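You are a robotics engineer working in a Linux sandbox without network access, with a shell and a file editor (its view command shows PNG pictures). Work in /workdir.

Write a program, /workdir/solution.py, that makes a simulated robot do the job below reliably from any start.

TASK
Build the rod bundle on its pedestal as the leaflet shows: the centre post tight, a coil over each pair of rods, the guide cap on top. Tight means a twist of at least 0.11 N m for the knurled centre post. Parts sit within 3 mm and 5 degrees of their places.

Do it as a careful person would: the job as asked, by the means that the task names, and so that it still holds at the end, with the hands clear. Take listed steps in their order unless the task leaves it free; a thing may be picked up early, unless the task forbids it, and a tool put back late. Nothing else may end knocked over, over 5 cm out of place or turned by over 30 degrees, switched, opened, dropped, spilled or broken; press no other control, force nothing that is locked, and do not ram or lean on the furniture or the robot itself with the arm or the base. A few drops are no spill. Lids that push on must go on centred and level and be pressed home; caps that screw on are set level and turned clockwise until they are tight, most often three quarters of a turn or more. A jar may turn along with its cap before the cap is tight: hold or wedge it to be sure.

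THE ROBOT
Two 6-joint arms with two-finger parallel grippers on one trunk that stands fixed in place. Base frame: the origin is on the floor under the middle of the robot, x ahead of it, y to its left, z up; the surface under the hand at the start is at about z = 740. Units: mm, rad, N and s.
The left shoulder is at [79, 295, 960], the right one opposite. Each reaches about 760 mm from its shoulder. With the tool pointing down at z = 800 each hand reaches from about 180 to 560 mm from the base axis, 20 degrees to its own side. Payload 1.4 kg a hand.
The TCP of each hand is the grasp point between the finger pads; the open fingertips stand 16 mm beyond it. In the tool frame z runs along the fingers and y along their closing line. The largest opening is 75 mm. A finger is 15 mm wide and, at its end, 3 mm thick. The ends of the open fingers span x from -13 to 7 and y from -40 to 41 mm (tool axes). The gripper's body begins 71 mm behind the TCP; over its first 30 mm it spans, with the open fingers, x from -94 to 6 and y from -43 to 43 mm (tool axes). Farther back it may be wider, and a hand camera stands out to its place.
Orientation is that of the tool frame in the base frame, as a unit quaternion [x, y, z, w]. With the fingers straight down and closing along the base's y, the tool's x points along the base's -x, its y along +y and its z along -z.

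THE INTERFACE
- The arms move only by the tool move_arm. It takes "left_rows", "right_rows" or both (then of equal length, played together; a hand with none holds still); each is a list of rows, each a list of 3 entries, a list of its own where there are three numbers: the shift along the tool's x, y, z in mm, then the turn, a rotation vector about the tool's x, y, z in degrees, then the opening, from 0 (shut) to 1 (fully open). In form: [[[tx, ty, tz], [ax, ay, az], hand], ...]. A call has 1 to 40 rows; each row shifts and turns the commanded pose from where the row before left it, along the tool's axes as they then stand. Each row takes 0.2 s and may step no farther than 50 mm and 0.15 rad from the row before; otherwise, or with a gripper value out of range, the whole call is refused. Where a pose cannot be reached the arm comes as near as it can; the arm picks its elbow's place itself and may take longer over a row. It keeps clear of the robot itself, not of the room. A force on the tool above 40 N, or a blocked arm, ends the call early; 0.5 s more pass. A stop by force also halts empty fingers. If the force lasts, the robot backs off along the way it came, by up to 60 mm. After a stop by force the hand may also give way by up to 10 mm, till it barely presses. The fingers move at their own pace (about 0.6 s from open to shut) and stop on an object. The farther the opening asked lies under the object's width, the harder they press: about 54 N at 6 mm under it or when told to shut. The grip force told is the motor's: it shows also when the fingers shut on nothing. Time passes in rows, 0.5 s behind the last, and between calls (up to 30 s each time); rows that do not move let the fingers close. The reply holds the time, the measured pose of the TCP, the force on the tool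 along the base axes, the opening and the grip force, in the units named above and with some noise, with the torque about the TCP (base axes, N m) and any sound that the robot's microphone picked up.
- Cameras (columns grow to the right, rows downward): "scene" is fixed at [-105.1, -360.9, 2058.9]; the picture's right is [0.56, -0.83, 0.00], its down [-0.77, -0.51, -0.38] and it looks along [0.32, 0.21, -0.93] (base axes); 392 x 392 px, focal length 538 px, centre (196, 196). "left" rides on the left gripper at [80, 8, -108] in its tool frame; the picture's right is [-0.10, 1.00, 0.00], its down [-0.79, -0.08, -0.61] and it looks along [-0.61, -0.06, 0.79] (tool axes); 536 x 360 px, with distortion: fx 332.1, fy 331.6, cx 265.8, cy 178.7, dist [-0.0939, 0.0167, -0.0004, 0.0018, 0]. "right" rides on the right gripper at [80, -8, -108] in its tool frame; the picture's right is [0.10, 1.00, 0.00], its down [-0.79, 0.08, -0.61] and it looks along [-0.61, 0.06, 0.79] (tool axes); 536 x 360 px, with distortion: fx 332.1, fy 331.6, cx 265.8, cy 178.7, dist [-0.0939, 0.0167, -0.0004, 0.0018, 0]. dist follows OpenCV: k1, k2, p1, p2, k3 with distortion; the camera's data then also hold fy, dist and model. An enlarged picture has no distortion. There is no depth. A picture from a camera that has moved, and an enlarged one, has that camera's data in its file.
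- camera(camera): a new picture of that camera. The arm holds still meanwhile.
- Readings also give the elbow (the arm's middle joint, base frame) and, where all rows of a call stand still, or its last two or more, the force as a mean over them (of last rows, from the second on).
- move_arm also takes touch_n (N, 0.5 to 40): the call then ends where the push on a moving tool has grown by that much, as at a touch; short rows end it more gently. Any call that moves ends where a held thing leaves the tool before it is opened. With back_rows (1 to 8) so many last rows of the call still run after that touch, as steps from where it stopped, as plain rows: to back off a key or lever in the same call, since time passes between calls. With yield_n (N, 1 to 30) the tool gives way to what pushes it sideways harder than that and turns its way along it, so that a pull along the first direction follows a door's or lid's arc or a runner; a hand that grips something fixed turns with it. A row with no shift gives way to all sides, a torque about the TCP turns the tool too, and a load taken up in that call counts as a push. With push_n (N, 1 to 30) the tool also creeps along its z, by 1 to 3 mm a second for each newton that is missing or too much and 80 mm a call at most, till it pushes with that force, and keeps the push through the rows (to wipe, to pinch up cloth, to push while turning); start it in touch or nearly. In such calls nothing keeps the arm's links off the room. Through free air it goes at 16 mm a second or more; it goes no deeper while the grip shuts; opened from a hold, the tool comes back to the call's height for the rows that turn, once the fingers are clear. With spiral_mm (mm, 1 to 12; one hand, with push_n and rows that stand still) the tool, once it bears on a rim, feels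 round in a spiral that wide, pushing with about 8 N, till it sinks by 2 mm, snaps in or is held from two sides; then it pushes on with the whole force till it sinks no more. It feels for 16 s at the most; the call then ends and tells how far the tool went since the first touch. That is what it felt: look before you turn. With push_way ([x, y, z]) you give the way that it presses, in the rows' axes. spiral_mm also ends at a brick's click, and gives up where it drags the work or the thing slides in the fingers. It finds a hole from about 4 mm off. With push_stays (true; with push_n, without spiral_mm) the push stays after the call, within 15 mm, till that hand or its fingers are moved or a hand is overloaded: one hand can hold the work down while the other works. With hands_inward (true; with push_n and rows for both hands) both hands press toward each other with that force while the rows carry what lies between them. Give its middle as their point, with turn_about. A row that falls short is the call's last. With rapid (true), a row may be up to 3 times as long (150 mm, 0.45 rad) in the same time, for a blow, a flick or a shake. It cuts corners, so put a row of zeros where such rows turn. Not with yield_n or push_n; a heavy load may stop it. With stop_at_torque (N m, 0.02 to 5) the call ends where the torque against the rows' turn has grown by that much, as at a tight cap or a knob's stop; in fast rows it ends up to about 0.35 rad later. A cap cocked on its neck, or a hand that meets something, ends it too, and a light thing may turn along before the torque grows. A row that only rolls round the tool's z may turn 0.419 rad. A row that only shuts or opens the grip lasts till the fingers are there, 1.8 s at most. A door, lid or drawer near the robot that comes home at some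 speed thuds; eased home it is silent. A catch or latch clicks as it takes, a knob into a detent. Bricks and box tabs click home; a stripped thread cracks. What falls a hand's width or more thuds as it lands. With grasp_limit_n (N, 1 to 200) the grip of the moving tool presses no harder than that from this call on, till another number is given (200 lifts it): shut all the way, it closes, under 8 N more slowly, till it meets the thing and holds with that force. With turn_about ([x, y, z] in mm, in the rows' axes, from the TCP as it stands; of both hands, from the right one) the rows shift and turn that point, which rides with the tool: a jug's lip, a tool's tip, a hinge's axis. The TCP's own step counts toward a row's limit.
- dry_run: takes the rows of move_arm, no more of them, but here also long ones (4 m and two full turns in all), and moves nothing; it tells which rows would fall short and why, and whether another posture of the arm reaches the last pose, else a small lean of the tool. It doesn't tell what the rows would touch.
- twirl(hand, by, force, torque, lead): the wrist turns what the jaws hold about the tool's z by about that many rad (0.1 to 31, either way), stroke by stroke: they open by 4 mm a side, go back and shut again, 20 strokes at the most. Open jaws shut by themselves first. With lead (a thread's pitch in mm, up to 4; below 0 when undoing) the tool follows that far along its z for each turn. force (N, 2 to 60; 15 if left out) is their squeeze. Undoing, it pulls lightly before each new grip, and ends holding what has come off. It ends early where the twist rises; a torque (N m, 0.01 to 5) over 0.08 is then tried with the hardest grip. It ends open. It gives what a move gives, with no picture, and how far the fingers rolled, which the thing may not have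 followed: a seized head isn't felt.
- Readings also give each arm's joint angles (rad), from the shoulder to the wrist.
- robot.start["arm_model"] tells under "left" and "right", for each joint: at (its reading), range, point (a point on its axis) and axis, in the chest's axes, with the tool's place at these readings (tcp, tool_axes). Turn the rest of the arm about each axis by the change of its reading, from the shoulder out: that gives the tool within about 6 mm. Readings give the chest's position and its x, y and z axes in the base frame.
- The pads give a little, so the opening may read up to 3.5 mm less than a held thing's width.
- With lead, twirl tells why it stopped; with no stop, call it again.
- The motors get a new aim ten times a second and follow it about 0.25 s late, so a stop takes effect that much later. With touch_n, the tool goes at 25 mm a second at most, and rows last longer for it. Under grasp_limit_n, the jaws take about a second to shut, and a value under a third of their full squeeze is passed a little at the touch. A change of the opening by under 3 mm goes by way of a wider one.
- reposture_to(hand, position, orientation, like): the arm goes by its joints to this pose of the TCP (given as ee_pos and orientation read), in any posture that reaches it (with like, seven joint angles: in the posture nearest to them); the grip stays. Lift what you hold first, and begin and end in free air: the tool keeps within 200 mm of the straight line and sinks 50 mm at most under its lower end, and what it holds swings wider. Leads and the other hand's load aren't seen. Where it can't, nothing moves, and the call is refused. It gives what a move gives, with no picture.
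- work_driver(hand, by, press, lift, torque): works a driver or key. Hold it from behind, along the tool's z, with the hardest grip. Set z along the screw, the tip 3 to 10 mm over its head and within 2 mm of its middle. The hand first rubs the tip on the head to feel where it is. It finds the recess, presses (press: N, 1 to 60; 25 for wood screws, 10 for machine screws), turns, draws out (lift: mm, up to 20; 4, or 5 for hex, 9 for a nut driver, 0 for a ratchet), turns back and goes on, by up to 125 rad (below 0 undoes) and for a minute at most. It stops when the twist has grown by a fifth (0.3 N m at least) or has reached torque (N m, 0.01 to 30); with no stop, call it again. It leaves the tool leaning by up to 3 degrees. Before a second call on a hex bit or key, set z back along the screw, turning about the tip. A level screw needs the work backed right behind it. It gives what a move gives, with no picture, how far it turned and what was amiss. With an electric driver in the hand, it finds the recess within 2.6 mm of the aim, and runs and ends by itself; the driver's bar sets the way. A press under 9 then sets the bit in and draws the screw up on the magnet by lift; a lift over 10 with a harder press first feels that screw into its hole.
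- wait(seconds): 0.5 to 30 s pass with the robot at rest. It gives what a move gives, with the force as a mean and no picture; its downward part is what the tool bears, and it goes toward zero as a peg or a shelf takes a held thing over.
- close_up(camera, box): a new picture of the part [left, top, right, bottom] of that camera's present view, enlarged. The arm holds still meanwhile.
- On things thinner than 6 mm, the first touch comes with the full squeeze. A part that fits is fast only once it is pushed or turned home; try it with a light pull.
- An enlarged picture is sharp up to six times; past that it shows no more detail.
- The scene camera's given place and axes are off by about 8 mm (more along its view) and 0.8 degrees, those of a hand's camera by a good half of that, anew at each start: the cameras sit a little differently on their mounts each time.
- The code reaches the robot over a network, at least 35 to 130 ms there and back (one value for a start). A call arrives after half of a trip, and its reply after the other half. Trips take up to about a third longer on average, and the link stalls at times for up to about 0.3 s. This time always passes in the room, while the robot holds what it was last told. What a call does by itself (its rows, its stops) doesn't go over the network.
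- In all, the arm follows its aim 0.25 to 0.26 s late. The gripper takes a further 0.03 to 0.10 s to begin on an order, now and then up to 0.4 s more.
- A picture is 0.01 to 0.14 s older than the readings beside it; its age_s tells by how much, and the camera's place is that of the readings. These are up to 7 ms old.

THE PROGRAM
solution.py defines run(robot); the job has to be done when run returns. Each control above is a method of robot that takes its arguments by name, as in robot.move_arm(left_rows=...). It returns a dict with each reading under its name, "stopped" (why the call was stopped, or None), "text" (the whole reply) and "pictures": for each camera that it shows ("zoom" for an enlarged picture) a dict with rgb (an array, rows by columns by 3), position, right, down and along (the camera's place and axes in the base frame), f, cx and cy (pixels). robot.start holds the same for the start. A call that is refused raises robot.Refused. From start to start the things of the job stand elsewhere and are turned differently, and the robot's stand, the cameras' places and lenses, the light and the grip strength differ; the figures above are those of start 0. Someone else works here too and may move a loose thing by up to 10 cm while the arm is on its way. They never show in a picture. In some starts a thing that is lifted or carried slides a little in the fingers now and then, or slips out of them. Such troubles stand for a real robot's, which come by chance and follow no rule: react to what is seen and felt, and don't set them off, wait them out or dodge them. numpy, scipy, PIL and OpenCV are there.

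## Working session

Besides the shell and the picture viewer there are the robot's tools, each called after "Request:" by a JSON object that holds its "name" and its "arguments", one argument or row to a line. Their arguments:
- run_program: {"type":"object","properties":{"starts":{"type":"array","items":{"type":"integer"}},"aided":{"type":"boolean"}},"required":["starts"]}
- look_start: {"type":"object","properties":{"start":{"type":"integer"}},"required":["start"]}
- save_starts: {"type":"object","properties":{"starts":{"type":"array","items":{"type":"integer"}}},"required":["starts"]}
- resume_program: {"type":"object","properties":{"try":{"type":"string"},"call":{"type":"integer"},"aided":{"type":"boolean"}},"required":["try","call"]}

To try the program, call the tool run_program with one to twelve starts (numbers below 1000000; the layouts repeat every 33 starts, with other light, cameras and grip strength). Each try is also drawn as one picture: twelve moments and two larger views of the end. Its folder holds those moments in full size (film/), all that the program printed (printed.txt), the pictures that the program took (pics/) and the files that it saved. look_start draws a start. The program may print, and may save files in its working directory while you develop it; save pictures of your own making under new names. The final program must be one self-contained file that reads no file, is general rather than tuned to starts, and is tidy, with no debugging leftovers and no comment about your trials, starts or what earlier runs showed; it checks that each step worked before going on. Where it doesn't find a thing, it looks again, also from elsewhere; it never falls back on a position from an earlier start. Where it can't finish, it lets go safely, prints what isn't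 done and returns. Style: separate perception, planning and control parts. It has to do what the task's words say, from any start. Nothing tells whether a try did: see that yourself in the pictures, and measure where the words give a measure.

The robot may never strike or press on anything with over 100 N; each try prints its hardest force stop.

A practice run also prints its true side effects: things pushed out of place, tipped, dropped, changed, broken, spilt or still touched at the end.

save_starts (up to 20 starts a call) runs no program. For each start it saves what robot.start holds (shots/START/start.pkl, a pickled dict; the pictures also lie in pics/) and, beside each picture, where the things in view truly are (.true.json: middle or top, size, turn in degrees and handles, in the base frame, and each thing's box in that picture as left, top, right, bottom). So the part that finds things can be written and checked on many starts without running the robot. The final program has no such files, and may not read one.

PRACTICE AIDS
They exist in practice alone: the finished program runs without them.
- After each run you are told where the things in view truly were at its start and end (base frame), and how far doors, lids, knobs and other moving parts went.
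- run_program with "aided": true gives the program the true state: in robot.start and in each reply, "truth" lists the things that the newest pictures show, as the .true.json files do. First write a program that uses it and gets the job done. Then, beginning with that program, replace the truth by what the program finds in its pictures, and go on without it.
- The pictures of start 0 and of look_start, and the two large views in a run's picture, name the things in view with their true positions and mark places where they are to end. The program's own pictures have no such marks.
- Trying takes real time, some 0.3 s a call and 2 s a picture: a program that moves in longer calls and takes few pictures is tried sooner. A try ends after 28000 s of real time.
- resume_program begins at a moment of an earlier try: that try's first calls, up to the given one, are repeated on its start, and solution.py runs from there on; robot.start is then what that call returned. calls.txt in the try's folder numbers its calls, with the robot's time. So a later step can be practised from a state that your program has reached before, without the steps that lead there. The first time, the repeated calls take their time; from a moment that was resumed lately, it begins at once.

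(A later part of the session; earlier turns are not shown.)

```bash
cd /workdir; cat src/f_planning.py
```

```text
# =====================================================================================
# Planning
# =====================================================================================
class Setback(Exception):
    """A step didn't go as planned; it may be tried again."""


class Scene:
    """What is known to be in the way."""

    SHELF = np.array([0.0, 0.0, 826.0]), np.array([165.0, 440.0, 36.0])  # the plate that the arms stand on
    FAR = 40.0  # greater gaps than this aren't told apart

    def __init__(self):
        self.things = []
        self.bounds = np.array([(-np.inf, -np.inf), (np.inf, np.inf)])

    def loose(self, shape):
        return [thing for thing in self.things if thing.shape is shape and not thing.fitted]

    def fitted(self, shape):
        return [thing for thing in self.things if thing.shape is shape and thing.fitted]

    def on_table(self, point):
        return np.all((point[:2] > self.bounds[0] + 10) & (point[:2] < self.bounds[1] - 10))

    def gap_to_things(self, spheres, ignore=()):
        """The least gap to anything but the table, for each set of spheres (..., n, 4)."""
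        centres, radii = spheres[..., :3], spheres[..., 3]
        gaps = np.minimum(self.bounds[1, 1] - centres[..., 1] - radii, self.FAR)
        near = centres[..., 0] < 250
        gaps[near] = np.minimum(gaps[near], box_distance(centres[near], *self.SHELF) - radii[near])
        squares = (centres ** 2).sum(-1)
        for thing in self.things:
            if thing not in ignore:
                middle, reach = thing.middle, thing.shape.size / 2 + self.FAR + radii
                near = squares - 2 * centres @ middle + middle @ middle < reach ** 2
                if near.any():
                    gaps[near] = np.minimum(gaps[near], thing.distance(centres[near]) - radii[near])
        return gaps.min(-1)

    def clearance(self, spheres, ignore=()):
        return np.minimum(self.gap_to_things(spheres, ignore), gap_to_table(spheres))

    def unhidden(self, view, target, more=()):
        """The view, with the things that may stand in front of a target counted as hidden."""
        reach, height = distance(view.eye, target.middle), target.middle[2]
        return view.without([piece for thing in [*self.things, *more] if thing is not target
                             for piece in thing.pieces()
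                             if distance(view.eye, piece).min() < reach and piece[:, 2].max() > height + 1
                             and apply(inverse(view.camera), piece)[:, 2].min() > 20])


def gap_to_table(spheres):
    """The big spheres also keep over the flat things that lie on the table."""
    radii = spheres[..., 3]
    return (spheres[..., 2] - TABLE_Z - radii - np.where(radii > 10, 15, 0)).min(-1)


def carried(T, spheres):
    """Spheres (n, 4) at each of the poses T."""
    centres = apply(T, spheres[:, :3])
    return np.concatenate([centres, np.broadcast_to(spheres[:, 3:], centres.shape[:-1] + (1,))], -1)


def hand_spheres(arm, q, opening, load=None):
    """Spheres for the hand, the forearm and a load (a thing in the tool's frame) at joint angles q."""
    spheres = arm.gripper.spheres(opening)
    if load is not None:
        spheres = np.vstack([spheres, load.shape.spheres(load.pose)])
    return np.concatenate([carried(arm.kinematics.tool(q), spheres), arm_spheres(arm.kinematics, q)], -2)


def hand_clearance(scene, arm, q):
    return scene.clearance(hand_spheres(arm, q, max(arm.opening, arm.width), arm.held))


def joint_line(kinematics, a, b, step, angle=0.13):
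    """Joint angles from a to b, so dense that the tool shifts by at most step and turns by at most angle."""
    tools = kinematics.ideal_tool(np.linspace(a, b, 9))
    moves = untwist(inverse(tools[:-1]) @ tools[1:])
    need = 8 * max(np.linalg.norm(moves[:, :3], axis=1).max() / step, np.linalg.norm(moves[:, 3:], axis=1).max() / angle)
    return np.linspace(a, b, int(need) + 2)[1:]


def tool_line(kinematics, a, b, step):
    """Joint angles that take the tool straight from pose a to pose b."""
    move = untwist(inverse(a) @ b)
    count = int(max(np.linalg.norm(move[:3]) / step, np.linalg.norm(move[3:]) / 0.1)) + 1
    return kinematics.joints(a @ twist(np.outer(np.arange(1, count + 1) / count, move)))


def plan_route(scene, arm, goal, wanted=18.0):
    """Corners of a free route in joint space.  At each end it may go up, or first sideways and then up."""
    kinematics = arm.kinematics

    def gaps(q):
        return hand_clearance(scene, arm, q)

    def exits(q, floor):
        """Ways out of one end, as (length, joint angles along the way)."""
        tool, found = kinematics.tool(q), []
        for aside in np.vstack([np.zeros(3), circle(65, (0, 0, 0), 8)]):
            moved = shift(aside) @ tool
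            path = np.vstack([q, tool_line(kinematics, tool, moved, 9), tool_line(kinematics, moved, rise(199.0) @ moved, 12.5)])
            good = np.cumprod((kinematics.margin(path) > min(0.03, kinematics.margin(q))) & (gaps(path) > floor)).sum()
            for up in (0, 2, 4, 6, 9, 12, 16):
                if len(path) - 16 + up <= good:
                    found.append((1.5 * np.linalg.norm(aside) + 12.5 * up, path[:len(path) - 16 + up]))
        return found or [(0.0, q[None])]

    ends = [min(wanted, gap) for gap in gaps(np.array([arm.joints, goal]))]

    def shortfall(a, b, step):
        path = joint_line(kinematics, a, b, step, step / 120)
        places = kinematics.tool(path)[:, :3, 3]
        need = np.min([gap - 1.5 + 0.15 * distance(places, kinematics.tool(q)[:3, 3])
                       for gap, q in zip(ends, (arm.joints, goal))], axis=0)
        return (np.minimum(need, wanted) - gaps(path)).max()

    if shortfall(arm.joints, goal, 10) <= 0:
        return [goal[None]]
    pairs = [(a + b, out, into) for a, out in exits(arm.joints, ends[0] - 2.5) for b, into in exits(goal, ends[1] - 2.5)]
    pairs.sort(key=lambda pair: pair[0])
    best = (np.inf, None)
    for via in ([], [arm.raised((arm.joints[0] + goal[0]) / 2)]):
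        for _, out, into in pairs[:40] + pairs[40::max(1, len(pairs) // 80)]:
            corners = [out[-1], *via, into[-1]]
            if max(shortfall(a, b, 35) for a, b in zip(corners, corners[1:])) < best[0]:
                lack = max(shortfall(a, b, 10) for a, b in zip(corners, corners[1:]))
                best = min(best, (lack, [out, *[q[None] for q in via], into[-1:], into[::-1]]), key=lambda b: b[0])
                if lack <= 0:
                    return best[1]
    if best[0] > wanted - 6:
        raise Setback("no free route")
    return best[1]


def viewpoints(scene, arm, point, ranges, gap=25.0):
    """Joint angles from which the hand's camera sees a point past the fingers, and the ways it then looks."""
    kinematics = arm.kinematics
    heading = np.arctan2(*(point - kinematics.base)[1::-1])
    yaw, pitch, across, up, reach = grid(np.arange(-75, 76, 25), np.arange(-30, 41, 14), (-0.25, 0, 0.25),
                                         (-0.12, -0.3), ranges)
    hands = hand_down(heading + yaw * DEG, pitch * DEG)
    seen = apply(arm.mount, unit(np.c_[across, up, 1 + 0 * up]) * reach[:, None])
    tools = pose(hands[:, :3, :3], point - np.einsum("nij,nj->ni", hands[:, :3, :3], seen))
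    q = kinematics.joints(tools)
    good = np.flatnonzero(kinematics.margin(q) > 0.12)
    eyes = (tools[good] @ arm.mount)[:, :3, 3]
    sight = np.linspace(eyes, point, 16, axis=1)[:, :-3]
    open_view = scene.clearance(np.concatenate([sight, 0 * sight[..., :1]], -1),
                                [thing for thing in scene.things if thing.shape is not LEAFLET]) > 5
    good, eyes = good[open_view], eyes[open_view]
    free = np.concatenate([hand_clearance(scene, arm, part) > gap for part in np.array_split(q[good], 8)])
    return q[good[free]], unit(point - eyes[free])


def spread_out(q, count):
    """So many of these joint angles, as unlike as can be, in the order of the wrist's roll."""
    scaled = q / (q.std(0) + 0.1)
    chosen = [int(np.argmax(distance(scaled, scaled.mean(0))))]
    while len(chosen) < min(count, len(q)):
        chosen.append(int(np.argmax(distance(scaled[:, None], scaled[chosen]).min(1))))
    return q[sorted(chosen, key=lambda i: q[i, 5])]


LIFT = 45.0    # the hand comes down on a part from this height, and lifts it as far
HOVER = 14.0   # the gap under a part when it is lined up with its seat
RELEASE = 6.0  # how much wider than a part the fingers open to let it go


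def working_costs(scene, arm, tools, heights, opening, part=None):
    """What it costs to work at each tool pose and straight above it; infinite without reach or room."""
    _, first, same = np.unique(np.rint(tools[:, :3] * (300, 300, 300, 3)).reshape(-1, 12) + 0.0, axis=0,
                               return_index=True, return_inverse=True)
    tools, costs = tools[first], np.full(len(first), np.inf)
    q = arm.kinematics.joints(rise(heights)[:, None] @ tools)
    margin = arm.kinematics.margin(q).min(0)
    good = np.flatnonzero((margin > 0.07) & (tools[:, 2, 2] < 0.1))
    spheres = hand_spheres(arm, q[:, good], opening)
    room, tight = scene.gap_to_things(spheres, [part]).min(0), gap_to_table(spheres).min(0)
    if part is not None:
        tight = np.minimum(tight, (part.distance(spheres[..., :3]) - spheres[..., 3]).min((0, 2)))
    lean = angle_between(tools[good, :3, 2], -UP)
    cost = (0.22 / margin[good]) ** 2 + 10 / np.maximum(room, 0.1) + 2 / np.maximum(tight, 0.1) + (lean / 0.8) ** 2
    costs[good] = np.where((room > 1.2) & (tight > 0.8), cost, np.inf)
    return costs[same.ravel()]


def seating_costs(scene, arm, shape, frames, width, seat):
    """Costs for each way to hold a part, each like turn of its seat, and each drop."""
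    tools = (seat @ shape.alike @ frames[:, None]).reshape(-1, 4, 4)
    costs = [working_costs(scene, arm, tools, np.linspace(drop, shape.entry + HOVER + 8, 4), width + RELEASE)
             + drop / 8 for drop in shape.drops]
    foot = apply(inverse(frames @ arm.mount), [shape.foot])[:, 0]
    unseen = np.clip(-foot[:, 1] / foot[:, 2] - 0.3, 0, 0.4) * 10
    return np.stack(costs, -1).reshape(len(frames), len(shape.alike), -1) + unseen[:, None, None]


@dataclass
class Grasp:
    cost: float
    arm: "Arm"
    frame: np.ndarray  # of the tool, in the part's frame
    width: float
    opening: float


def plan_grasp(scene, arms, part, seat):
    """The best way to take a part such that the same hand can bring it to its seat, or None."""
    grasps = []
    for arm in arms:
        for grip in part.shape.grips:
            frames = grip.frames()
            openings = np.minimum(grip.width + np.array([24, 16, 10]), Gripper.FULL)
            taking = np.array([working_costs(scene, arm, part.pose @ frames, np.array([0, 12, 27, LIFT]), opening, part)
                               + 12 / (opening - grip.width) for opening in openings])
            usable = np.flatnonzero(np.isfinite(taking.min(0)))
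            if len(usable):
                seating = seating_costs(scene, arm, part.shape, frames[usable], grip.width, seat).min((1, 2))
                costs = taking.min(0)[usable] + seating + grip.cost
                best = usable[np.argmin(costs)]
                grasps.append(Grasp(costs.min(), arm, frames[best], grip.width, openings[np.argmin(taking[:, best])]))
    return min((grasp for grasp in grasps if np.isfinite(grasp.cost)), key=lambda grasp: grasp.cost, default=None)


def plan_seating(scene, arm, seat):
    """The like turn of a seat, and the drop, that suit the part as the hand holds it."""
    shape = arm.held.shape
    costs = seating_costs(scene, arm, shape, inverse(arm.held.pose)[None], arm.width, seat)[0]
    if not np.isfinite(costs.min()):
        raise Setback(f"the {shape.name} can't be fitted as it is held")
    alike, drop = np.unravel_index(np.argmin(costs), costs.shape)
    return shape.alike[alike], shape.drops[drop]


def side_view(scene, arm, point, unlike):
    """Joint angles for a close look at a point, from another side than the given way of looking."""
    q, ways = viewpoints(scene, arm, point, (190, 240, 320))
    if not len(q):
        raise Setback("no place to look from")
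    eyes = (arm.kinematics.tool(q) @ arm.mount)[:, :3, 3]
    costs = (8 * np.maximum(0.7 - angle_between(ways, unlike), 0) + distance(eyes, point) / 80
             + 4 * abs(angle_between(ways, -UP) - 0.7) + 0.5 * distance(q, arm.joints))
    return q[np.argmin(costs)]


def plan_stroke(scene, arms, post):
    """The longest clockwise turn that a hand can give the post: the arm, and its tool's poses in order."""
    strokes = []
    for arm in arms:
        for pitch in range(0, 41, 10):
            tools = post.pose @ replace(POST.grips[0], spins=range(360, -360, -7), pitches=(pitch,)).frames()
            good = working_costs(scene, arm, tools, np.array([0, LIFT]), POST.LOOSE, post) < 7
            ends = np.flatnonzero(np.diff(np.r_[0, good, 0]))
            strokes += [(b - a - pitch / 5, arm, tools[a:b]) for a, b in zip(ends[::2], ends[1::2]) if b - a > 5]
    if not strokes:
        raise Setback("no hand can turn the post")
    return max(strokes, key=lambda stroke: stroke[0])[1:]
```

```bash
cd /workdir; cat src/g_control.py src/h_job.py; cat build.sh dev/hooks.py dev/m3.py
```

```text
# =====================================================================================
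# Control
# =====================================================================================
class Stopped(Setback):
    """The robot ended a move early."""


class Arm:
    """One arm with its hand and camera.  Poses are the true ones, as far as the calibration knows them."""

    FRICTION = np.array([0.15, 0.45, 0.2, 0.25, 0.2, 0.15]) * DEG  # how far each motor trails its command
    BACKLASH = np.array([0.15, 0.03, 0.0, 0.02, 0.06, 0.07]) * DEG  # how far each link trails its motor
    STIFFNESS = np.array([80, 80, 80, 10, 10, 10]) * 1000.0         # N mm per rad

    def __init__(self, robot, side):
        self.robot, self.side = robot, side
        self.kinematics = Kinematics(side)
        self.motors, self.slack, self.lead, self.brace = None, np.zeros(6), np.zeros(6), np.zeros(6)
        self.read(robot.start)
        self.wanted = self.joints
        self.lens = {key: robot.start["pictures"][side][key] for key in ("f", "cx", "cy")}
        self.picture_size = np.array(robot.start["pictures"][side]["rgb"].shape[1::-1])
        self.given_mount = inverse(self.kinematics.ideal_tool(self.motors)) @ camera_pose(robot.start["pictures"][side])
        self.mount = self.given_mount
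        self.gripper = Gripper(self.mount[:3, 3])
        self.opening = self.width
        self.palette = self.held = None
        self.bearing = 0.0  # the weight that hangs in the hand

    # ---- readings
    def read(self, reply):
        angles = np.delete(reply[self.side + "_joint angles"], 2)
        self.read_motors(pose(self.kinematics.ideal_tool(angles)[:3, :3], reply[self.side + "_ee_pos"]))
        self.width = reply[self.side + "_grip_width"]
        self.force = np.array(reply[self.side + "_wrist_force"])
        self.moment = np.array(reply[self.side + "_moment"])

    def read_motors(self, reading):
        motors = self.kinematics.ideal_joints(reading)
        if self.motors is not None:
            self.slack = np.clip(self.slack + self.motors - motors, -self.BACKLASH, self.BACKLASH)
        self.motors = motors

    @property
    def joints(self):
        return self.motors + self.slack

    @property
    def tool(self):
        return self.kinematics.tool(self.joints)

    @property
    def load(self):
        """The held thing in the world's frame."""
        return replace(self.held, pose=self.tool @ self.held.pose)

    def raised(self, swing, yaw=0.0, pitch=15 * DEG, radius=260.0, height=290.0):
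        """Joint angles for the hand high over the table; swing and yaw count toward the other arm."""
        kinematics = self.kinematics
        place = kinematics.base * (1, 1, 0) + (radius, 0, TABLE_Z + height)
        q = kinematics.ideal_joints(shift(place) @ hand_down(kinematics.sign * yaw, pitch))
        return q + np.eye(6)[0] * swing

    # ---- pictures
    def look(self, point=None, mm=None):
        """A picture of the whole view, or of so many mm around a point, with the hand masked out."""
        box = np.r_[0, 0, self.picture_size]
        if point is not None:
            local = apply(inverse(self.tool @ self.mount), point)
            flat = local[:2] / max(local[2], 1)
            centre = flat * (1 - 0.08 * min(flat @ flat, 1)) * self.lens["f"] + (self.lens["cx"], self.lens["cy"])
            half = np.clip(mm * self.lens["f"] / max(local[2], 1) / self.picture_size[1], 1 / 6, 1) * self.picture_size / 2
            centre = np.clip(centre, half, self.picture_size - half)
            box = np.r_[centre - half, centre + half]
        picture = self.robot.close_up(camera=self.side, box=[int(round(b)) for b in box])["pictures"]["zoom"]
        self.read_motors(camera_pose(picture) @ inverse(self.given_mount))
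        return self.reseat(View(picture, None), self.joints)

    def reseat(self, view, joints):
        """A view of this hand's camera, placed by the present calibration."""
        view, tool = copy(view), self.kinematics.tool(joints)
        view.camera, view.hidden = tool @ self.mount, 0 * view.hidden
        return view.without([apply(tool, piece) for piece in self.gripper.pieces(self.width)])

    # ---- moves
    def anchor(self):
        """Takes up what the arm is off its aim, so that the next move is reckoned from where it is."""
        self.wanted = self.joints

    def send(self, rows, may_stop=False, **options):
        for first in range(0, len(rows), 40):
            try:
                reply = self.robot.move_arm(**{self.side + "_rows": rows[first:first + 40]}, **options)
            except self.robot.Refused as refusal:
                raise Setback(f"a move was refused: {refusal}")
            self.read(reply)
            if reply["stopped"] or "short by" in reply["text"]:
                self.wanted, self.lead = self.joints, np.zeros(6)
                if may_stop:
                    return reply
                raise Stopped(reply["stopped"] or "a pose was out of reach")
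        return reply

    def sag(self, q):
        """How far the soft joints give under the weight in the hand."""
        if not self.bearing:
            return np.zeros(6)
        heights = apply(self.kinematics.ideal_tool(q + 1e-4 * np.eye(7, 6)), [self.held.middle])[:, 0, 2]
        return self.bearing * (heights[:6] - heights[6]) / 1e-4 / self.STIFFNESS

    def rows(self, path, rest=0, pace=1):
        """Rows for a path of joint angles.  Each joint is led by what friction, backlash and load hold it back."""
        commands = [self.wanted + self.lead + self.brace]
        for q in path:
            most = self.FRICTION + self.BACKLASH
            self.lead, self.wanted, self.brace = np.clip(self.lead + 2 * (q - self.wanted), -most, most), q, self.sag(q)
            commands.extend(joint_line(self.kinematics, commands[-1], q + self.lead + self.brace, 48 * pace, 0.145 * pace))
        tools = self.kinematics.ideal_tool(np.array(commands + commands[-1:] * rest))
        return [[move[:3].tolist(), (move[3:] / DEG).tolist(), float(np.clip(self.opening / Gripper.FULL, 0, 1))]
                for move in untwist(inverse(tools[:-1]) @ tools[1:])]

    def follow(self, path, rest=0, **options):
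        return self.send(self.rows(path, rest, 3 if options.get("rapid") else 1), **options)

    def travel(self, scene, goal):
        """Goes to joint angles by a free route."""
        self.anchor()
        path = [self.wanted]
        for leg in plan_route(scene, self, goal):
            for q in leg[::-1][::2][::-1]:
                path.extend(joint_line(self.kinematics, path[-1], q, 44 if self.held is None else 36, 0.14))
            path.append(path[-1])
        self.follow(path[1:])

    def straight(self, goal, step=10.0, **options):
        """Moves the tool in a straight line from where it was last sent."""
        return self.follow(tool_line(self.kinematics, self.kinematics.tool(self.wanted), goal, step), **options)

    def settle(self, goal, tolerance=1.0, point=(0, 0, 0), tries=4):
        """Corrects until a point of the tool's frame is so near its place at the goal; gives what is left."""
        for attempt in range(tries + 1):
            miss = distance(apply(self.tool, point), apply(goal, point))
            if miss < tolerance or attempt == tries:
                return miss
            self.anchor()
            self.straight(goal, 4.0)

    def relax(self):
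        """Stops pressing on, or bearing, what the hand touches."""
        self.bearing = 0.0
        self.follow([self.joints])

    def set_opening(self, opening, **options):
        self.opening = float(opening)
        self.follow([], rest=1, **options)


# =====================================================================================
# The job
# =====================================================================================
class Unfinished(Exception):
    """A step failed for good."""


class Job:
    PARK = {"left": 0.0, "right": -0.5}  # swing of each arm at rest
    COUNTS = {RACK: 1, COLLAR: 1, POST: 1, CAP: 1, COIL: 4}
    # Swing, yaw and pitch in degrees, radius and height of the poses from which a hand surveys its side.
    SURVEY = ((0, 50, 10, 300, 290), (30, 25, 20, 340, 260), (30, -75, 10, 260, 260), (0, -100, 0, 340, 260),
              (0, -50, 10, 260, 260))

    def __init__(self, robot):
        self.arms = [Arm(robot, "left"), Arm(robot, "right")]
        self.scene = Scene()
        self.pedestal = None

    def park(self, arm):
        goal = arm.raised(self.PARK[arm.side])
        if abs(arm.joints - goal).max() > 0.1:
            arm.travel(self.scene, goal)

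    def take_over(self, arm):
        """Clears the way for one arm."""
        for other in self.arms:
            if other is not arm:
                self.park(other)

    # ---- getting to know the table
    def sweep(self, arm):
        """Wide pictures from high up, each with its joint angles."""
        self.take_over(arm)
        shots = []
        for swing, yaw, pitch, radius, height in self.SURVEY:
            arm.travel(self.scene, arm.raised(swing * DEG, yaw * DEG, pitch * DEG, radius, height))
            shots.append((arm.look(), arm.joints))
        return shots

    def find_fingers(self, arm, shots):
        """Corrects the place of the camera on the hand by where it sees the fingers."""
        steady = copy(shots[0][0])
        steady.image = np.mean([view.image for view, _ in shots], axis=0)
        steady.camera, steady.hidden = arm.mount, 0 * steady.hidden
        fingers = find_fingertips(steady, arm.width)
        if fingers.score < 0.6:
            return False
        arm.mount = inverse(fingers.pose) @ arm.mount
        return True

    def sight_pedestal(self, arm, view, joints, place, floors):
        seen = recognise(view, arm.palette.masks(view)["cream"], PEDESTAL, place, PEDESTAL.postures, floors, 2)
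        if seen is None or seen.score < 0.7 or len(visible_edges(view, PEDESTAL, seen.pose)) < 110:
            return []
        return [Sighting(arm.kinematics, joints, replace(seen, pose=arm.mount @ inverse(view.camera) @ seen.pose))]

    def take_stock(self, shots):
        """Lists the things that the wide pictures of both arms show."""
        views = [(arm, arm.reseat(view, joints)) for arm in self.arms for view, joints in shots[arm]]
        views = [(view, arm.palette.masks(view)) for arm, view in views]
        self.scene.bounds = table_bounds(views)
        self.scene.things = [self.pedestal, find_leaflet(views)]
        update_stock(self.scene, views, self.COUNTS)
        for rack in self.scene.loose(RACK):
            self.scene.things += [Thing(ROD, rack.pose @ shift(place - UP * RACK.DEPTH)) for place in RACK.PLACES]

    def prepare(self):
        shots, sightings = {}, []
        for arm in self.arms:
            arm.set_opening(Gripper.FULL)
            shots[arm] = self.sweep(arm)
            arm.palette = Palette([view for view, _ in shots[arm]])
            self.find_fingers(arm, shots[arm])
            for view, joints in shots[arm]:
                view = arm.reseat(view, joints)
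                for place in blob_places(view, arm.palette.masks(view)["cream"], PEDESTAL):
                    sightings += self.sight_pedestal(arm, view, joints, place, TABLE_Z + np.arange(-45, 46, 15))
        self.pedestal = calibrate(sightings)
        self.take_stock(shots)
        for arm in self.arms[::-1]:
            self.take_over(arm)
            centre = self.pedestal.pose[:3, 3]
            options, _ = viewpoints(self.scene, arm, centre, (230, 280, 330), gap=38)
            for q in spread_out(options, 7):
                arm.travel(self.scene, q)
                view = arm.look(centre, 230)
                sightings += self.sight_pedestal(arm, view, arm.joints, centre, TABLE_Z + np.arange(-15, 16, 15))
            self.pedestal = calibrate(sightings)
        self.take_stock(shots)

    # ---- taking a part
    def see(self, arm, view, thing, mm=1.5, degrees=1.0):
        """A known thing as a view shows it."""
        more = [arm.load] if arm.held else []
        return refit(self.scene.unhidden(view, thing, more), thing, mm, degrees)

    def inspect(self, arm, part, unlike):
        """Finds out from close by how a part lies."""
        subject = self.scene.loose(RACK)[0] if part.shape is ROD and part.tilt < 0.2 else part
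        shape = subject.shape
        arm.travel(self.scene, side_view(self.scene, arm, subject.middle, unlike))
        view = arm.look(subject.middle, 60 + shape.size)
        if shape is RACK:
            view = self.scene.unhidden(view, subject)
            seen = recognise(view, arm.palette.masks(view)[shape.colour], shape, subject.middle, shape.postures, (TABLE_Z + 8,))
        else:
            view = self.scene.unhidden(view, subject)
            seen = recognise(view, arm.palette.masks(view)[shape.colour], shape, subject.middle, shape.postures)
        note("inspect", view, seen)
        if seen is None or seen.score < 0.5:
            raise Setback(f"the {shape.name} isn't where it was")
        if shape is RACK:
            for rod in self.scene.loose(ROD):
                places = apply(seen.pose, RACK.PLACES - UP * RACK.DEPTH)
                rod.pose = shift(places[np.argmin(distance(places, rod.pose[:3, 3]))])
                rod.cov = spread(rod.pose, 0.5, (1.5, 1.5, 0.1))
        subject.pose, subject.cov, subject.score = seen.pose, seen.cov, seen.score
        subject.inspected = part.inspected = True
        for rod in self.scene.loose(ROD) if shape is RACK else ():
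            rod.inspected = True

    def choose(self, shape, seat):
        """The loose part of this kind that is best taken next, and how."""
        parts = sorted(self.scene.loose(shape), key=lambda part: distance(part.middle, seat[:3, 3] * (0, 1, 1)))
        for part in parts:
            grasp = plan_grasp(self.scene, self.arms, part, seat)
            if grasp:
                return part, grasp
        raise Setback(f"no {shape.name} can be taken")

    def fetch(self, shape, seat):
        """Takes a part of this kind into one of the hands; gives that arm."""
        part, grasp = self.choose(shape, seat)
        if not part.inspected:
            self.take_over(grasp.arm)
            eye = (rise(LIFT) @ part.pose @ grasp.frame @ grasp.arm.mount)[:3, 3]
            self.inspect(grasp.arm, part, part.middle - eye)
            grasp = plan_grasp(self.scene, self.arms, part, seat)
            if grasp is None:
                raise Setback(f"the {shape.name} can't be taken")
        arm = grasp.arm
        self.take_over(arm)
        note("grasp", grasp, part)
        arm.opening = grasp.opening
        arm.travel(self.scene, arm.kinematics.joints(rise(LIFT) @ part.pose @ grasp.frame))
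        view = arm.look(part.middle, 30 + shape.size)
        seen = self.see(arm, view, part)
        note("pregrasp", self.scene.unhidden(view, part), seen)
        if seen.score < 0.5 or distance(seen.middle, part.middle) > 8:
            part.inspected = False
            raise Setback(f"the {shape.name} isn't where it was")
        part.pose, part.cov = seen.pose, seen.cov
        goal = part.pose @ grasp.frame
        arm.anchor()
        arm.straight(rise(20.0) @ goal)
        arm.straight(goal, 6.0)
        miss = arm.settle(goal, 1.0, PAD, 2)
        arm.set_opening(0)
        note("closed", miss, arm.width, untwist(inverse(goal) @ arm.tool))
        self.scene.things.remove(part)
        arm.held = pinched(shape, inverse(arm.tool) @ part.pose, grasp.frame)
        arm.relax()
        arm.bearing = shape.weight
        arm.straight(rise(LIFT) @ arm.tool)
        self.check_hold(arm, arm.look(arm.load.middle, 30 + shape.size))
        return arm

    def check_hold(self, arm, view):
        """Measures how the part sits in the hand."""
        before, view = arm.held, self.scene.unhidden(view, arm.load)
        arm.held = fit_held(view, arm.tool, arm.held)
        note("held", view, arm.load, untwist(shift(-PAD) @ arm.held.pose @ inverse(before.pose) @ shift(PAD)))

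    # ---- fitting a part
    def line_up(self, arm, base, place):
        """The seat as the hand's camera sees it; the place is given in the frame of the base."""
        shape = arm.held.shape
        points = np.vstack([*arm.load.pieces(), base.pieces()[base.shape is COLLAR]])
        view = arm.look((points.min(0) + points.max(0)) / 2, 0.8 * distance(points.min(0), points.max(0)))
        self.check_hold(arm, view)
        seen = self.see(arm, view, base, 1.5, (0.5, 0.5, 1.5))
        note("base", self.scene.unhidden(view, base, [arm.load]), seen, untwist(inverse(base.pose) @ seen.pose))
        return seen.pose @ place

    def insert(self, arm, base, place):
        shape = arm.held.shape
        alike, drop = plan_seating(self.scene, arm, base.pose @ place)
        place = place @ alike
        arm.travel(self.scene, arm.kinematics.joints(rise(shape.entry + HOVER) @ base.pose @ place @ inverse(arm.held.pose)))
        seat = self.line_up(arm, base, place)
        goal, foot = seat @ inverse(arm.held.pose), apply(arm.held.pose, shape.foot)
        def off():
            return apply(inverse(seat), apply(arm.tool, foot)) - shape.foot

        note("hover", off())
        for height in (8, 3):
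            arm.anchor()
            arm.straight(rise(shape.entry + height) @ goal, 4.0)
            note("ease", height, off())
        arm.anchor()
        arm.straight(rise(shape.entry - 7) @ goal, 3.0)
        note("in", off(), arm.force)
        arm.straight(rise(drop - 5.0) @ goal, 6.0)
        note("down", off(), arm.force)
        return seat, place

    def let_go(self, arm, base, place):
        shape = arm.held.shape
        arm.relax()
        arm.held = None
        arm.set_opening(arm.width + 2 + RELEASE)
        arm.anchor()
        arm.straight(rise(LIFT) @ arm.tool)
        part = Thing(shape, base.pose @ place, fitted=True)
        part.cov = spread(part.pose, 1.0, 2.0)
        self.scene.things.append(part)
        view = arm.look(base.middle, 200)
        seen, under = self.see(arm, view, part), self.see(arm, view, base)
        note("placed", self.scene.unhidden(view, part), seen, untwist(inverse(under.pose @ place) @ seen.pose))
        note("under", self.scene.unhidden(view, base), under)
        part.cov = spread(part.pose, 0.3, 0.3)
        return part

    def screw_down(self, post):
        arm, tools = plan_stroke(self.scene, self.arms, post)
        note("stroke", arm.side, len(tools), arm.kinematics.joints(tools[0]) / DEG * np.r_[1, 1, 1, DEG, DEG, DEG])
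        self.take_over(arm)
        arm.opening = POST.LOOSE
        arm.travel(self.scene, arm.kinematics.joints(rise(LIFT) @ tools[0]))
        arm.anchor()
        arm.straight(tools[0])
        free = []
        for stroke in range(int(30 / (len(tools) * 7 * DEG)) + 3):
            sunk = rise(-min(stroke * len(tools) * 7 / 360 * POST.LEAD, POST.THREAD))
            arm.settle(sunk @ tools[0], 2.0, PAD, 2)
            arm.set_opening(0, grasp_limit_n=20)
            reply = arm.follow(arm.kinematics.joints(rise(-3.0) @ sunk @ tools[2::2]), rest=2, rapid=True, stop_at_torque=0.08, may_stop=True)
            note("turn", stroke, reply["stopped"], arm.width, np.round(arm.moment, 2).tolist(), apply(inverse(post.pose), apply(arm.tool, PAD)))
            free.append(arm.moment[2])
            arm.relax()
            arm.set_opening(POST.LOOSE)
            arm.anchor()
            here = np.argmin(angle_between(tools[:, :3, 1], arm.tool[:3, 1]))
            arm.follow(arm.kinematics.joints(sunk @ tools[:here + 1:2][::-1]), rapid=True)
            if reply["stopped"]:
                break
        arm.settle(sunk @ tools[1], 1.5, PAD, 2)
        arm.set_opening(0, grasp_limit_n=200)
        arm.relax()
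        for step in range(14):
            arm.follow([arm.kinematics.joints(turned_about(arm.kinematics.tool(arm.wanted), turn("z", -(1 if step < 8 else 3) * DEG), post.pose[:3, 3]))], rest=3)
            arm.look() if step % 3 == 0 else None
            note("tighten", step, np.round(arm.moment, 2).tolist(), (arm.wanted - arm.joints)[5] / DEG, arm.joints[5] / DEG, [(t['yaw']) for t in ROBOT.last_truth if 'post' in t['name'] or 'collar' in t['name']], ROBOT.log[-1][2]['text'][-60:] if 'crack' in str(ROBOT.log[-2:]) else '')
        arm.relax()
        arm.set_opening(POST.LOOSE)
        arm.anchor()
        arm.straight(rise(LIFT) @ arm.tool)
        post.pose = rise(-POST.THREAD) @ post.pose
#!/bin/bash
# build.sh [dev main]
cd /workdir
if [ -z "$1" ]; then cat src/*.py > solution.py; else cat src/*.py dev/hooks.py "$@" > solution.py; fi
python -c "compile(open('solution.py').read(),'s','exec')"; wc -l solution.py

# ---------------- development only
import pickle, time, traceback, sys, io, zlib, base64
np.set_printoptions(precision=2,suppress=True,linewidth=200)
class Tap:
    def __init__(s,robot): s.robot=robot; s.Refused=robot.Refused; s.start=robot.start; s.n=0; s.log=[]; s.truth={}; s.t=0; s.see(robot.start)
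    def see(s,r):
        s.t=r.get('t',s.t)
        if 'truth' in r: s.last_truth=r['truth']
    def __getattr__(s,name):
        if name.startswith('_') or name in('last_truth',): raise AttributeError(name)
        def call(**kw):
            s.n+=1; t=time.time(); r=getattr(s.robot,name)(**kw); s.see(r); SPENT[name]=SPENT.get(name,0)+round(time.time()-t,2)
            s.log.append((name,kw,r))
            if r.get('stopped') or 'short' in r.get('text','') or (name!='close_up' and set(kw)-{'left_rows','right_rows'} and VERBOSE): print(f'   [{s.n}] {name}',{k:v for k,v in kw.items() if 'rows' not in k},'STOP:',r.get('stopped'),'|',' / '.join(l for l in r['text'].split('\n') if not l.startswith(('left_','right_','chest','t:')))[:400])
            return r
        return call
VERBOSE=False; SPENT={}
NOTES=[]
class _P(pickle.Pickler):
    def persistent_id(s,o):
        if isinstance(o,Tap): return 'robot'
        for n in('PEDESTAL','RACK','LEAFLET','COLLAR','POST','ROD','COIL','CAP'):
            if o is globals()[n]: return n
        if isinstance(o,type) and globals().get(o.__name__) is o and o.__module__==Job.__module__: return o.__name__
    def reducer_override(s,o):
        if not isinstance(o,type) and type(o).__module__==Job.__module__ and hasattr(o,'__dict__') and not callable(o):
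            d=o.__dict__
            if isinstance(o,View): d=dict(d,image=d['image'].astype(np.float16))
            return (object.__new__,(type(o),),d)
        return NotImplemented
def dumps(o):
    f=io.BytesIO(); _P(f).dump(o); return f.getvalue()
def loads(b,robot=None):
    class U(pickle.Unpickler):
        def persistent_load(s,p): return robot if p=='robot' else globals()[p]
    return U(io.BytesIO(b)).load()
def _fix(s,d):
    s.__dict__.update(d); s.image=s.image.astype(np.float32)
View.__setstate__=_fix
View.__copy__=lambda s:(lambda o:(o.__dict__.update(s.__dict__),o)[1])(object.__new__(View))
def save(name,o): open(name,'wb').write(dumps(o))
def note(tag,*a):
    out=[]
    for x in a:
        if isinstance(x,View): NOTES.append((tag,ROBOT.n,x,next((y for y in a if isinstance(y,Thing)),None)))
        elif isinstance(x,Thing): out.append(f'{x.shape.name} {x.middle.round(1)} tilt {x.tilt/DEG:.1f} sc {x.score:.2f}')
        elif isinstance(x,Grasp):
            z=x.frame[:3,2]; out.append(f'{x.arm.side} cost {x.cost:.1f} w {x.width:.0f}/{x.opening:.0f} pitch {np.arctan2(np.hypot(z[0],z[1]),-z[2])/DEG*(1 if x.frame[2,0]<=0 else -1):.0f} h {apply(x.frame,PAD)[2]:.0f}')
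        elif isinstance(x,np.ndarray) and x.shape==(6,): out.append(str(np.r_[x[:3],x[3:]/DEG].round(1)))
        elif isinstance(x,np.ndarray): out.append(str(x.round(1)))
        elif isinstance(x,float): out.append(f'{x:.2f}')
        else: out.append(str(x))
    print(f'[{ROBOT.n} {ROBOT.t:.0f}s] {tag}:',' '.join(out))
def finish(robot,t0):
    save('notes.pkl',NOTES); pickle.dump((robot.start,[(n,k,{a:b for a,b in r.items() if a!='pictures'}) for n,k,r in robot.log]),open('log.pkl','wb'))
    print('real',round(time.time()-t0),'sim',robot.t,'calls',robot.n,{k:round(v) for k,v in SPENT.items()})
def begin(robot,resume=None):
    global ROBOT
    ROBOT=robot=Tap(robot)
    if resume:
        robot.n,job=loads(open(resume,'rb').read(),robot)
        return robot,job
    return robot,Job(robot)
def checkpoint(job): save(f'job_{ROBOT.n}.pkl',(ROBOT.n,job)); print('checkpoint',ROBOT.n)
def run(robot):
    t0=time.time(); robot,job=begin(robot,'/workdir/runs/013_start29/job_96.pkl')
    try:
        arm=job.arms[1]; k=arm.kinematics; seat,place=job.dev
        post=job.let_go(arm,job.collar,rise(25.))
        job.screw_down(post); checkpoint(job)
        C=job.collar.pose
        for h in sorted(HOLES,key=lambda h:-apply(C,h)[0])[:2]:
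            place=shift(h-UP*ROD.entry)
            arm=job.fetch(ROD,C@place)
            seat,place=job.insert(arm,job.collar,place)
            job.let_go(arm,job.collar,place); checkpoint(job)
    except Exception: traceback.print_exc(file=sys.stdout)
    finish(robot,t0)
```

```bash
cd /workdir; ls; ls runs; cat dev/t8.py dev/t10.py dev/lib.py dev/show.py dev/m2.py; nproc; free -g
```

```text
build.sh
dev
mont.py
pics
runs
shots
solution.py
src
start0
tab.py
v
002_start1
004_start1
005_start1
006_start0
006_start12
006_start4
007_start17
008_start12
009_start12
009_start3
010_start17
010_start29
011_start29
012_start29
013_start29
014_start29
015_start29
016_start29
017_start29
018_start29
exec(open('dev/lib.py').read())
class R: n=0;t=0
ROBOT=R()
job=loads(open(sys.argv[1]+'/job.pkl','rb').read())
job.take_stock(job.shots)
sc=job.scene
C=job.pedestal.pose@rise(34.)
def go(shape,seat):
    t=time.time()
    try:
        part,g=job.choose(shape,seat); note(f'{time.time()-t:.1f}s',g,part)
        g.arm.held=Thing(shape,inverse(g.frame)); g.arm.width=g.width
        print('   drop',plan_seating(sc,g.arm,seat)[1]); g.arm.held=None
        sc.things.remove(part)
    except Setback as e: print(shape.name,e)
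    sc.things.append(Thing(shape,seat,fitted=True))
go(COLLAR,C); go(POST,C@rise(20.))
for h in sorted(HOLES,key=lambda h:-apply(C,h)[0]): go(ROD,C@shift(h-UP*22))
for Q in sorted(QUARTERS,key=lambda Q:-(C@Q)[0,0]): go(COIL,C@Q@shift((PAIR_RADIUS,0,17)))
go(CAP,C@rise(92.))
exec(open('dev/lib.py').read())
n,job=loads(open('runs/018_start29/job_165.pkl','rb').read())
for run in ('016_start29','017_start29','018_start29'):
  for tag,n,v,th in loads(open(f'runs/{run}/notes.pkl','rb').read()):
    if tag in('post','under','base'):
        v2=v.without(job.scene.fitted(POST)[0].pieces()); c=refit(v2,job.collar,2,1.5); c=refit(v2,c,1,1); p=refit(v2.without(c.pieces()),job.pedestal,2,1); 
        d=apply(inverse(p.pose),c.pose[:3,3])-UP*34; ray=unit(apply(inverse(p.pose),v.eye)-UP*34)
        print(n,tag,d,'ray',ray,round(c.score,2),round(p.score,2),'cw',c.pose[:3,3],'pw',p.pose[:3,3])
import glob,pickle,sys,time,os,json
for _f in sorted(glob.glob('/workdir/src/*.py')): exec(compile(open(_f).read(),_f,'exec'))
np.set_printoptions(precision=2,suppress=True,linewidth=220)
def draw(v,th,sc=1.5,gam=.7,im=None):
    if im is None:
        im=cv2.resize((255*(np.clip(v.image,0,255)/255.)**gam).astype('uint8'),None,fx=sc,fy=sc,interpolation=cv2.INTER_CUBIC)
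        cs,_=cv2.findContours(cv2.resize(v.hidden,None,fx=sc,fy=sc,interpolation=cv2.INTER_NEAREST),cv2.RETR_LIST,cv2.CHAIN_APPROX_NONE); cv2.drawContours(im,cs,-1,(90,90,255),1)
    if th is None: return im
    E=visible_edges(v,th.shape,th.pose)
    if len(E)==0: return im
    q,n,w=match_edges(v,th.pose,E,3); p=v.project(apply(th.pose,E[:,:3])); e=((q-p)*n).sum(1)
    for p,e,w in zip(p,e,w): cv2.circle(im,tuple(int(x) for x in (p+.5)*sc),1,(0,255,0) if abs(e)<1.2 and w>.3 else (255,0,0),-1)
    return im
def label(im,t,at=(4,14)): cv2.putText(im,t,at,cv2.FONT_HERSHEY_SIMPLEX,.45,(255,255,0),1); return im
def sheet(ims,cols,out='v/a.png'):
    h=max(i.shape[0] for i in ims);w=max(i.shape[1] for i in ims); W=np.zeros((h*((len(ims)+cols-1)//cols),w*cols,3),'uint8')
    for j,i in enumerate(ims): W[j//cols*h:j//cols*h+i.shape[0],j%cols*w:j%cols*w+i.shape[1]]=i
    cv2.imwrite(out,W[:,:,::-1])
def learn(make,p,data,rounds=4,fixed=(),sig=1.):
    """make(p,D)->shape; data: dicts v,th(prior). shared dimensions"""
    names=list(p)
    for rnd in range(rounds):
        H=np.diag([1e9 if n in fixed else sig**-2 for n in names]);b=np.zeros(len(p))
        for D in data:
            v=D['v']; M=make(p,D); th=fit_edges(v,Thing(M,D['th'].pose,D['cov'])); D['th']=th; T=th.pose; c=apply(inverse(T),v.eye)
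            E0=M.edges(c); Ev=visible_edges(v,M,T)
            if len(Ev)<12: continue
            vis=(abs(E0[:,None,:3]-Ev[None,:,:3]).sum(2)<1e-9).any(1)
            q,n,w=match_edges(v,T,E0[vis],5 if rnd<rounds-2 else 3)
            res=lambda T,E:((q-v.project(apply(T,E[vis][:,:3])))*n).sum(1)
            e=res(T,E0); Es=[make({**p,k:p[k]+1e-4},D).edges(c) for k in names]
            if any(len(E)!=len(E0) for E in Es): continue
            Jp=np.array([(res(T,E)-e)/1e-4 for E in Es]).T; Jt=np.array([(res(T@twist(1e-5*x),E0)-e)/1e-5 for x in np.eye(6)]).T
            W=np.sqrt(w/(1+(e/(3 if rnd<rounds-2 else 1.2))**2)**2); Jp*=W[:,None];Jt*=W[:,None];e=e*W
            K=np.linalg.solve(Jt.T@Jt+np.linalg.inv(D['cov']),Jt.T@Jp); H+=Jp.T@Jp-Jp.T@Jt@K; b-=Jp.T@e-K.T@(Jt.T@e)
        p={k:p[k]+x for k,x in zip(names,np.linalg.solve(H,b))}
    print({k:round(float(x),2) for k,x in p.items()},'score',np.mean([D['th'].score for D in data]).round(3)); return p
def sub(cls):
    def make(p,D=None):
        s=cls.__new__(cls); s.__dict__.update(p); s.__init__(); return s
    return make
def reading_pose(r,side): return pose(Rotation.from_quat(r[side+'_orientation']).as_matrix(),r[side+'_ee_pos'])
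exec(open('/workdir/dev/hooks.py').read())
exec(open('/workdir/dev/lib.py').read())
N=loads(open(sys.argv[1]+'/notes.pkl','rb').read())
if len(sys.argv)>2:
    lo,hi=map(int,sys.argv[2].split('-')); N=[n for n in N if lo<=n[1]<=hi]
if len(sys.argv)>3: N=[n for n in N if n[0] in sys.argv[3].split(',')]
sheet([label(draw(v,th,1.),f'{n} {tag} {th.score if th else 0:.2f}') for tag,n,v,th in N[:12]],3)
def run(robot):
    t0=time.time(); robot,job=begin(robot)
    try:
        job.prepare(); checkpoint(job)
        for t in job.scene.things:
            if t.shape is not ROD: note('stock',t)
        place=rise(PEDESTAL.SOCKET_HEIGHT+COLLAR.DISC)
        arm=job.fetch(COLLAR,job.pedestal.pose@place); checkpoint(job)
        seat,place=job.insert(arm,job.pedestal,place)
        job.collar=job.let_go(arm,job.pedestal,place); checkpoint(job)
    except Exception: traceback.print_exc(file=sys.stdout)
    finish(robot,t0)
2
               total        used        free      shared  buff/cache   available
Mem:               3           0           3           0           0           3
Swap:              0           0           0
```

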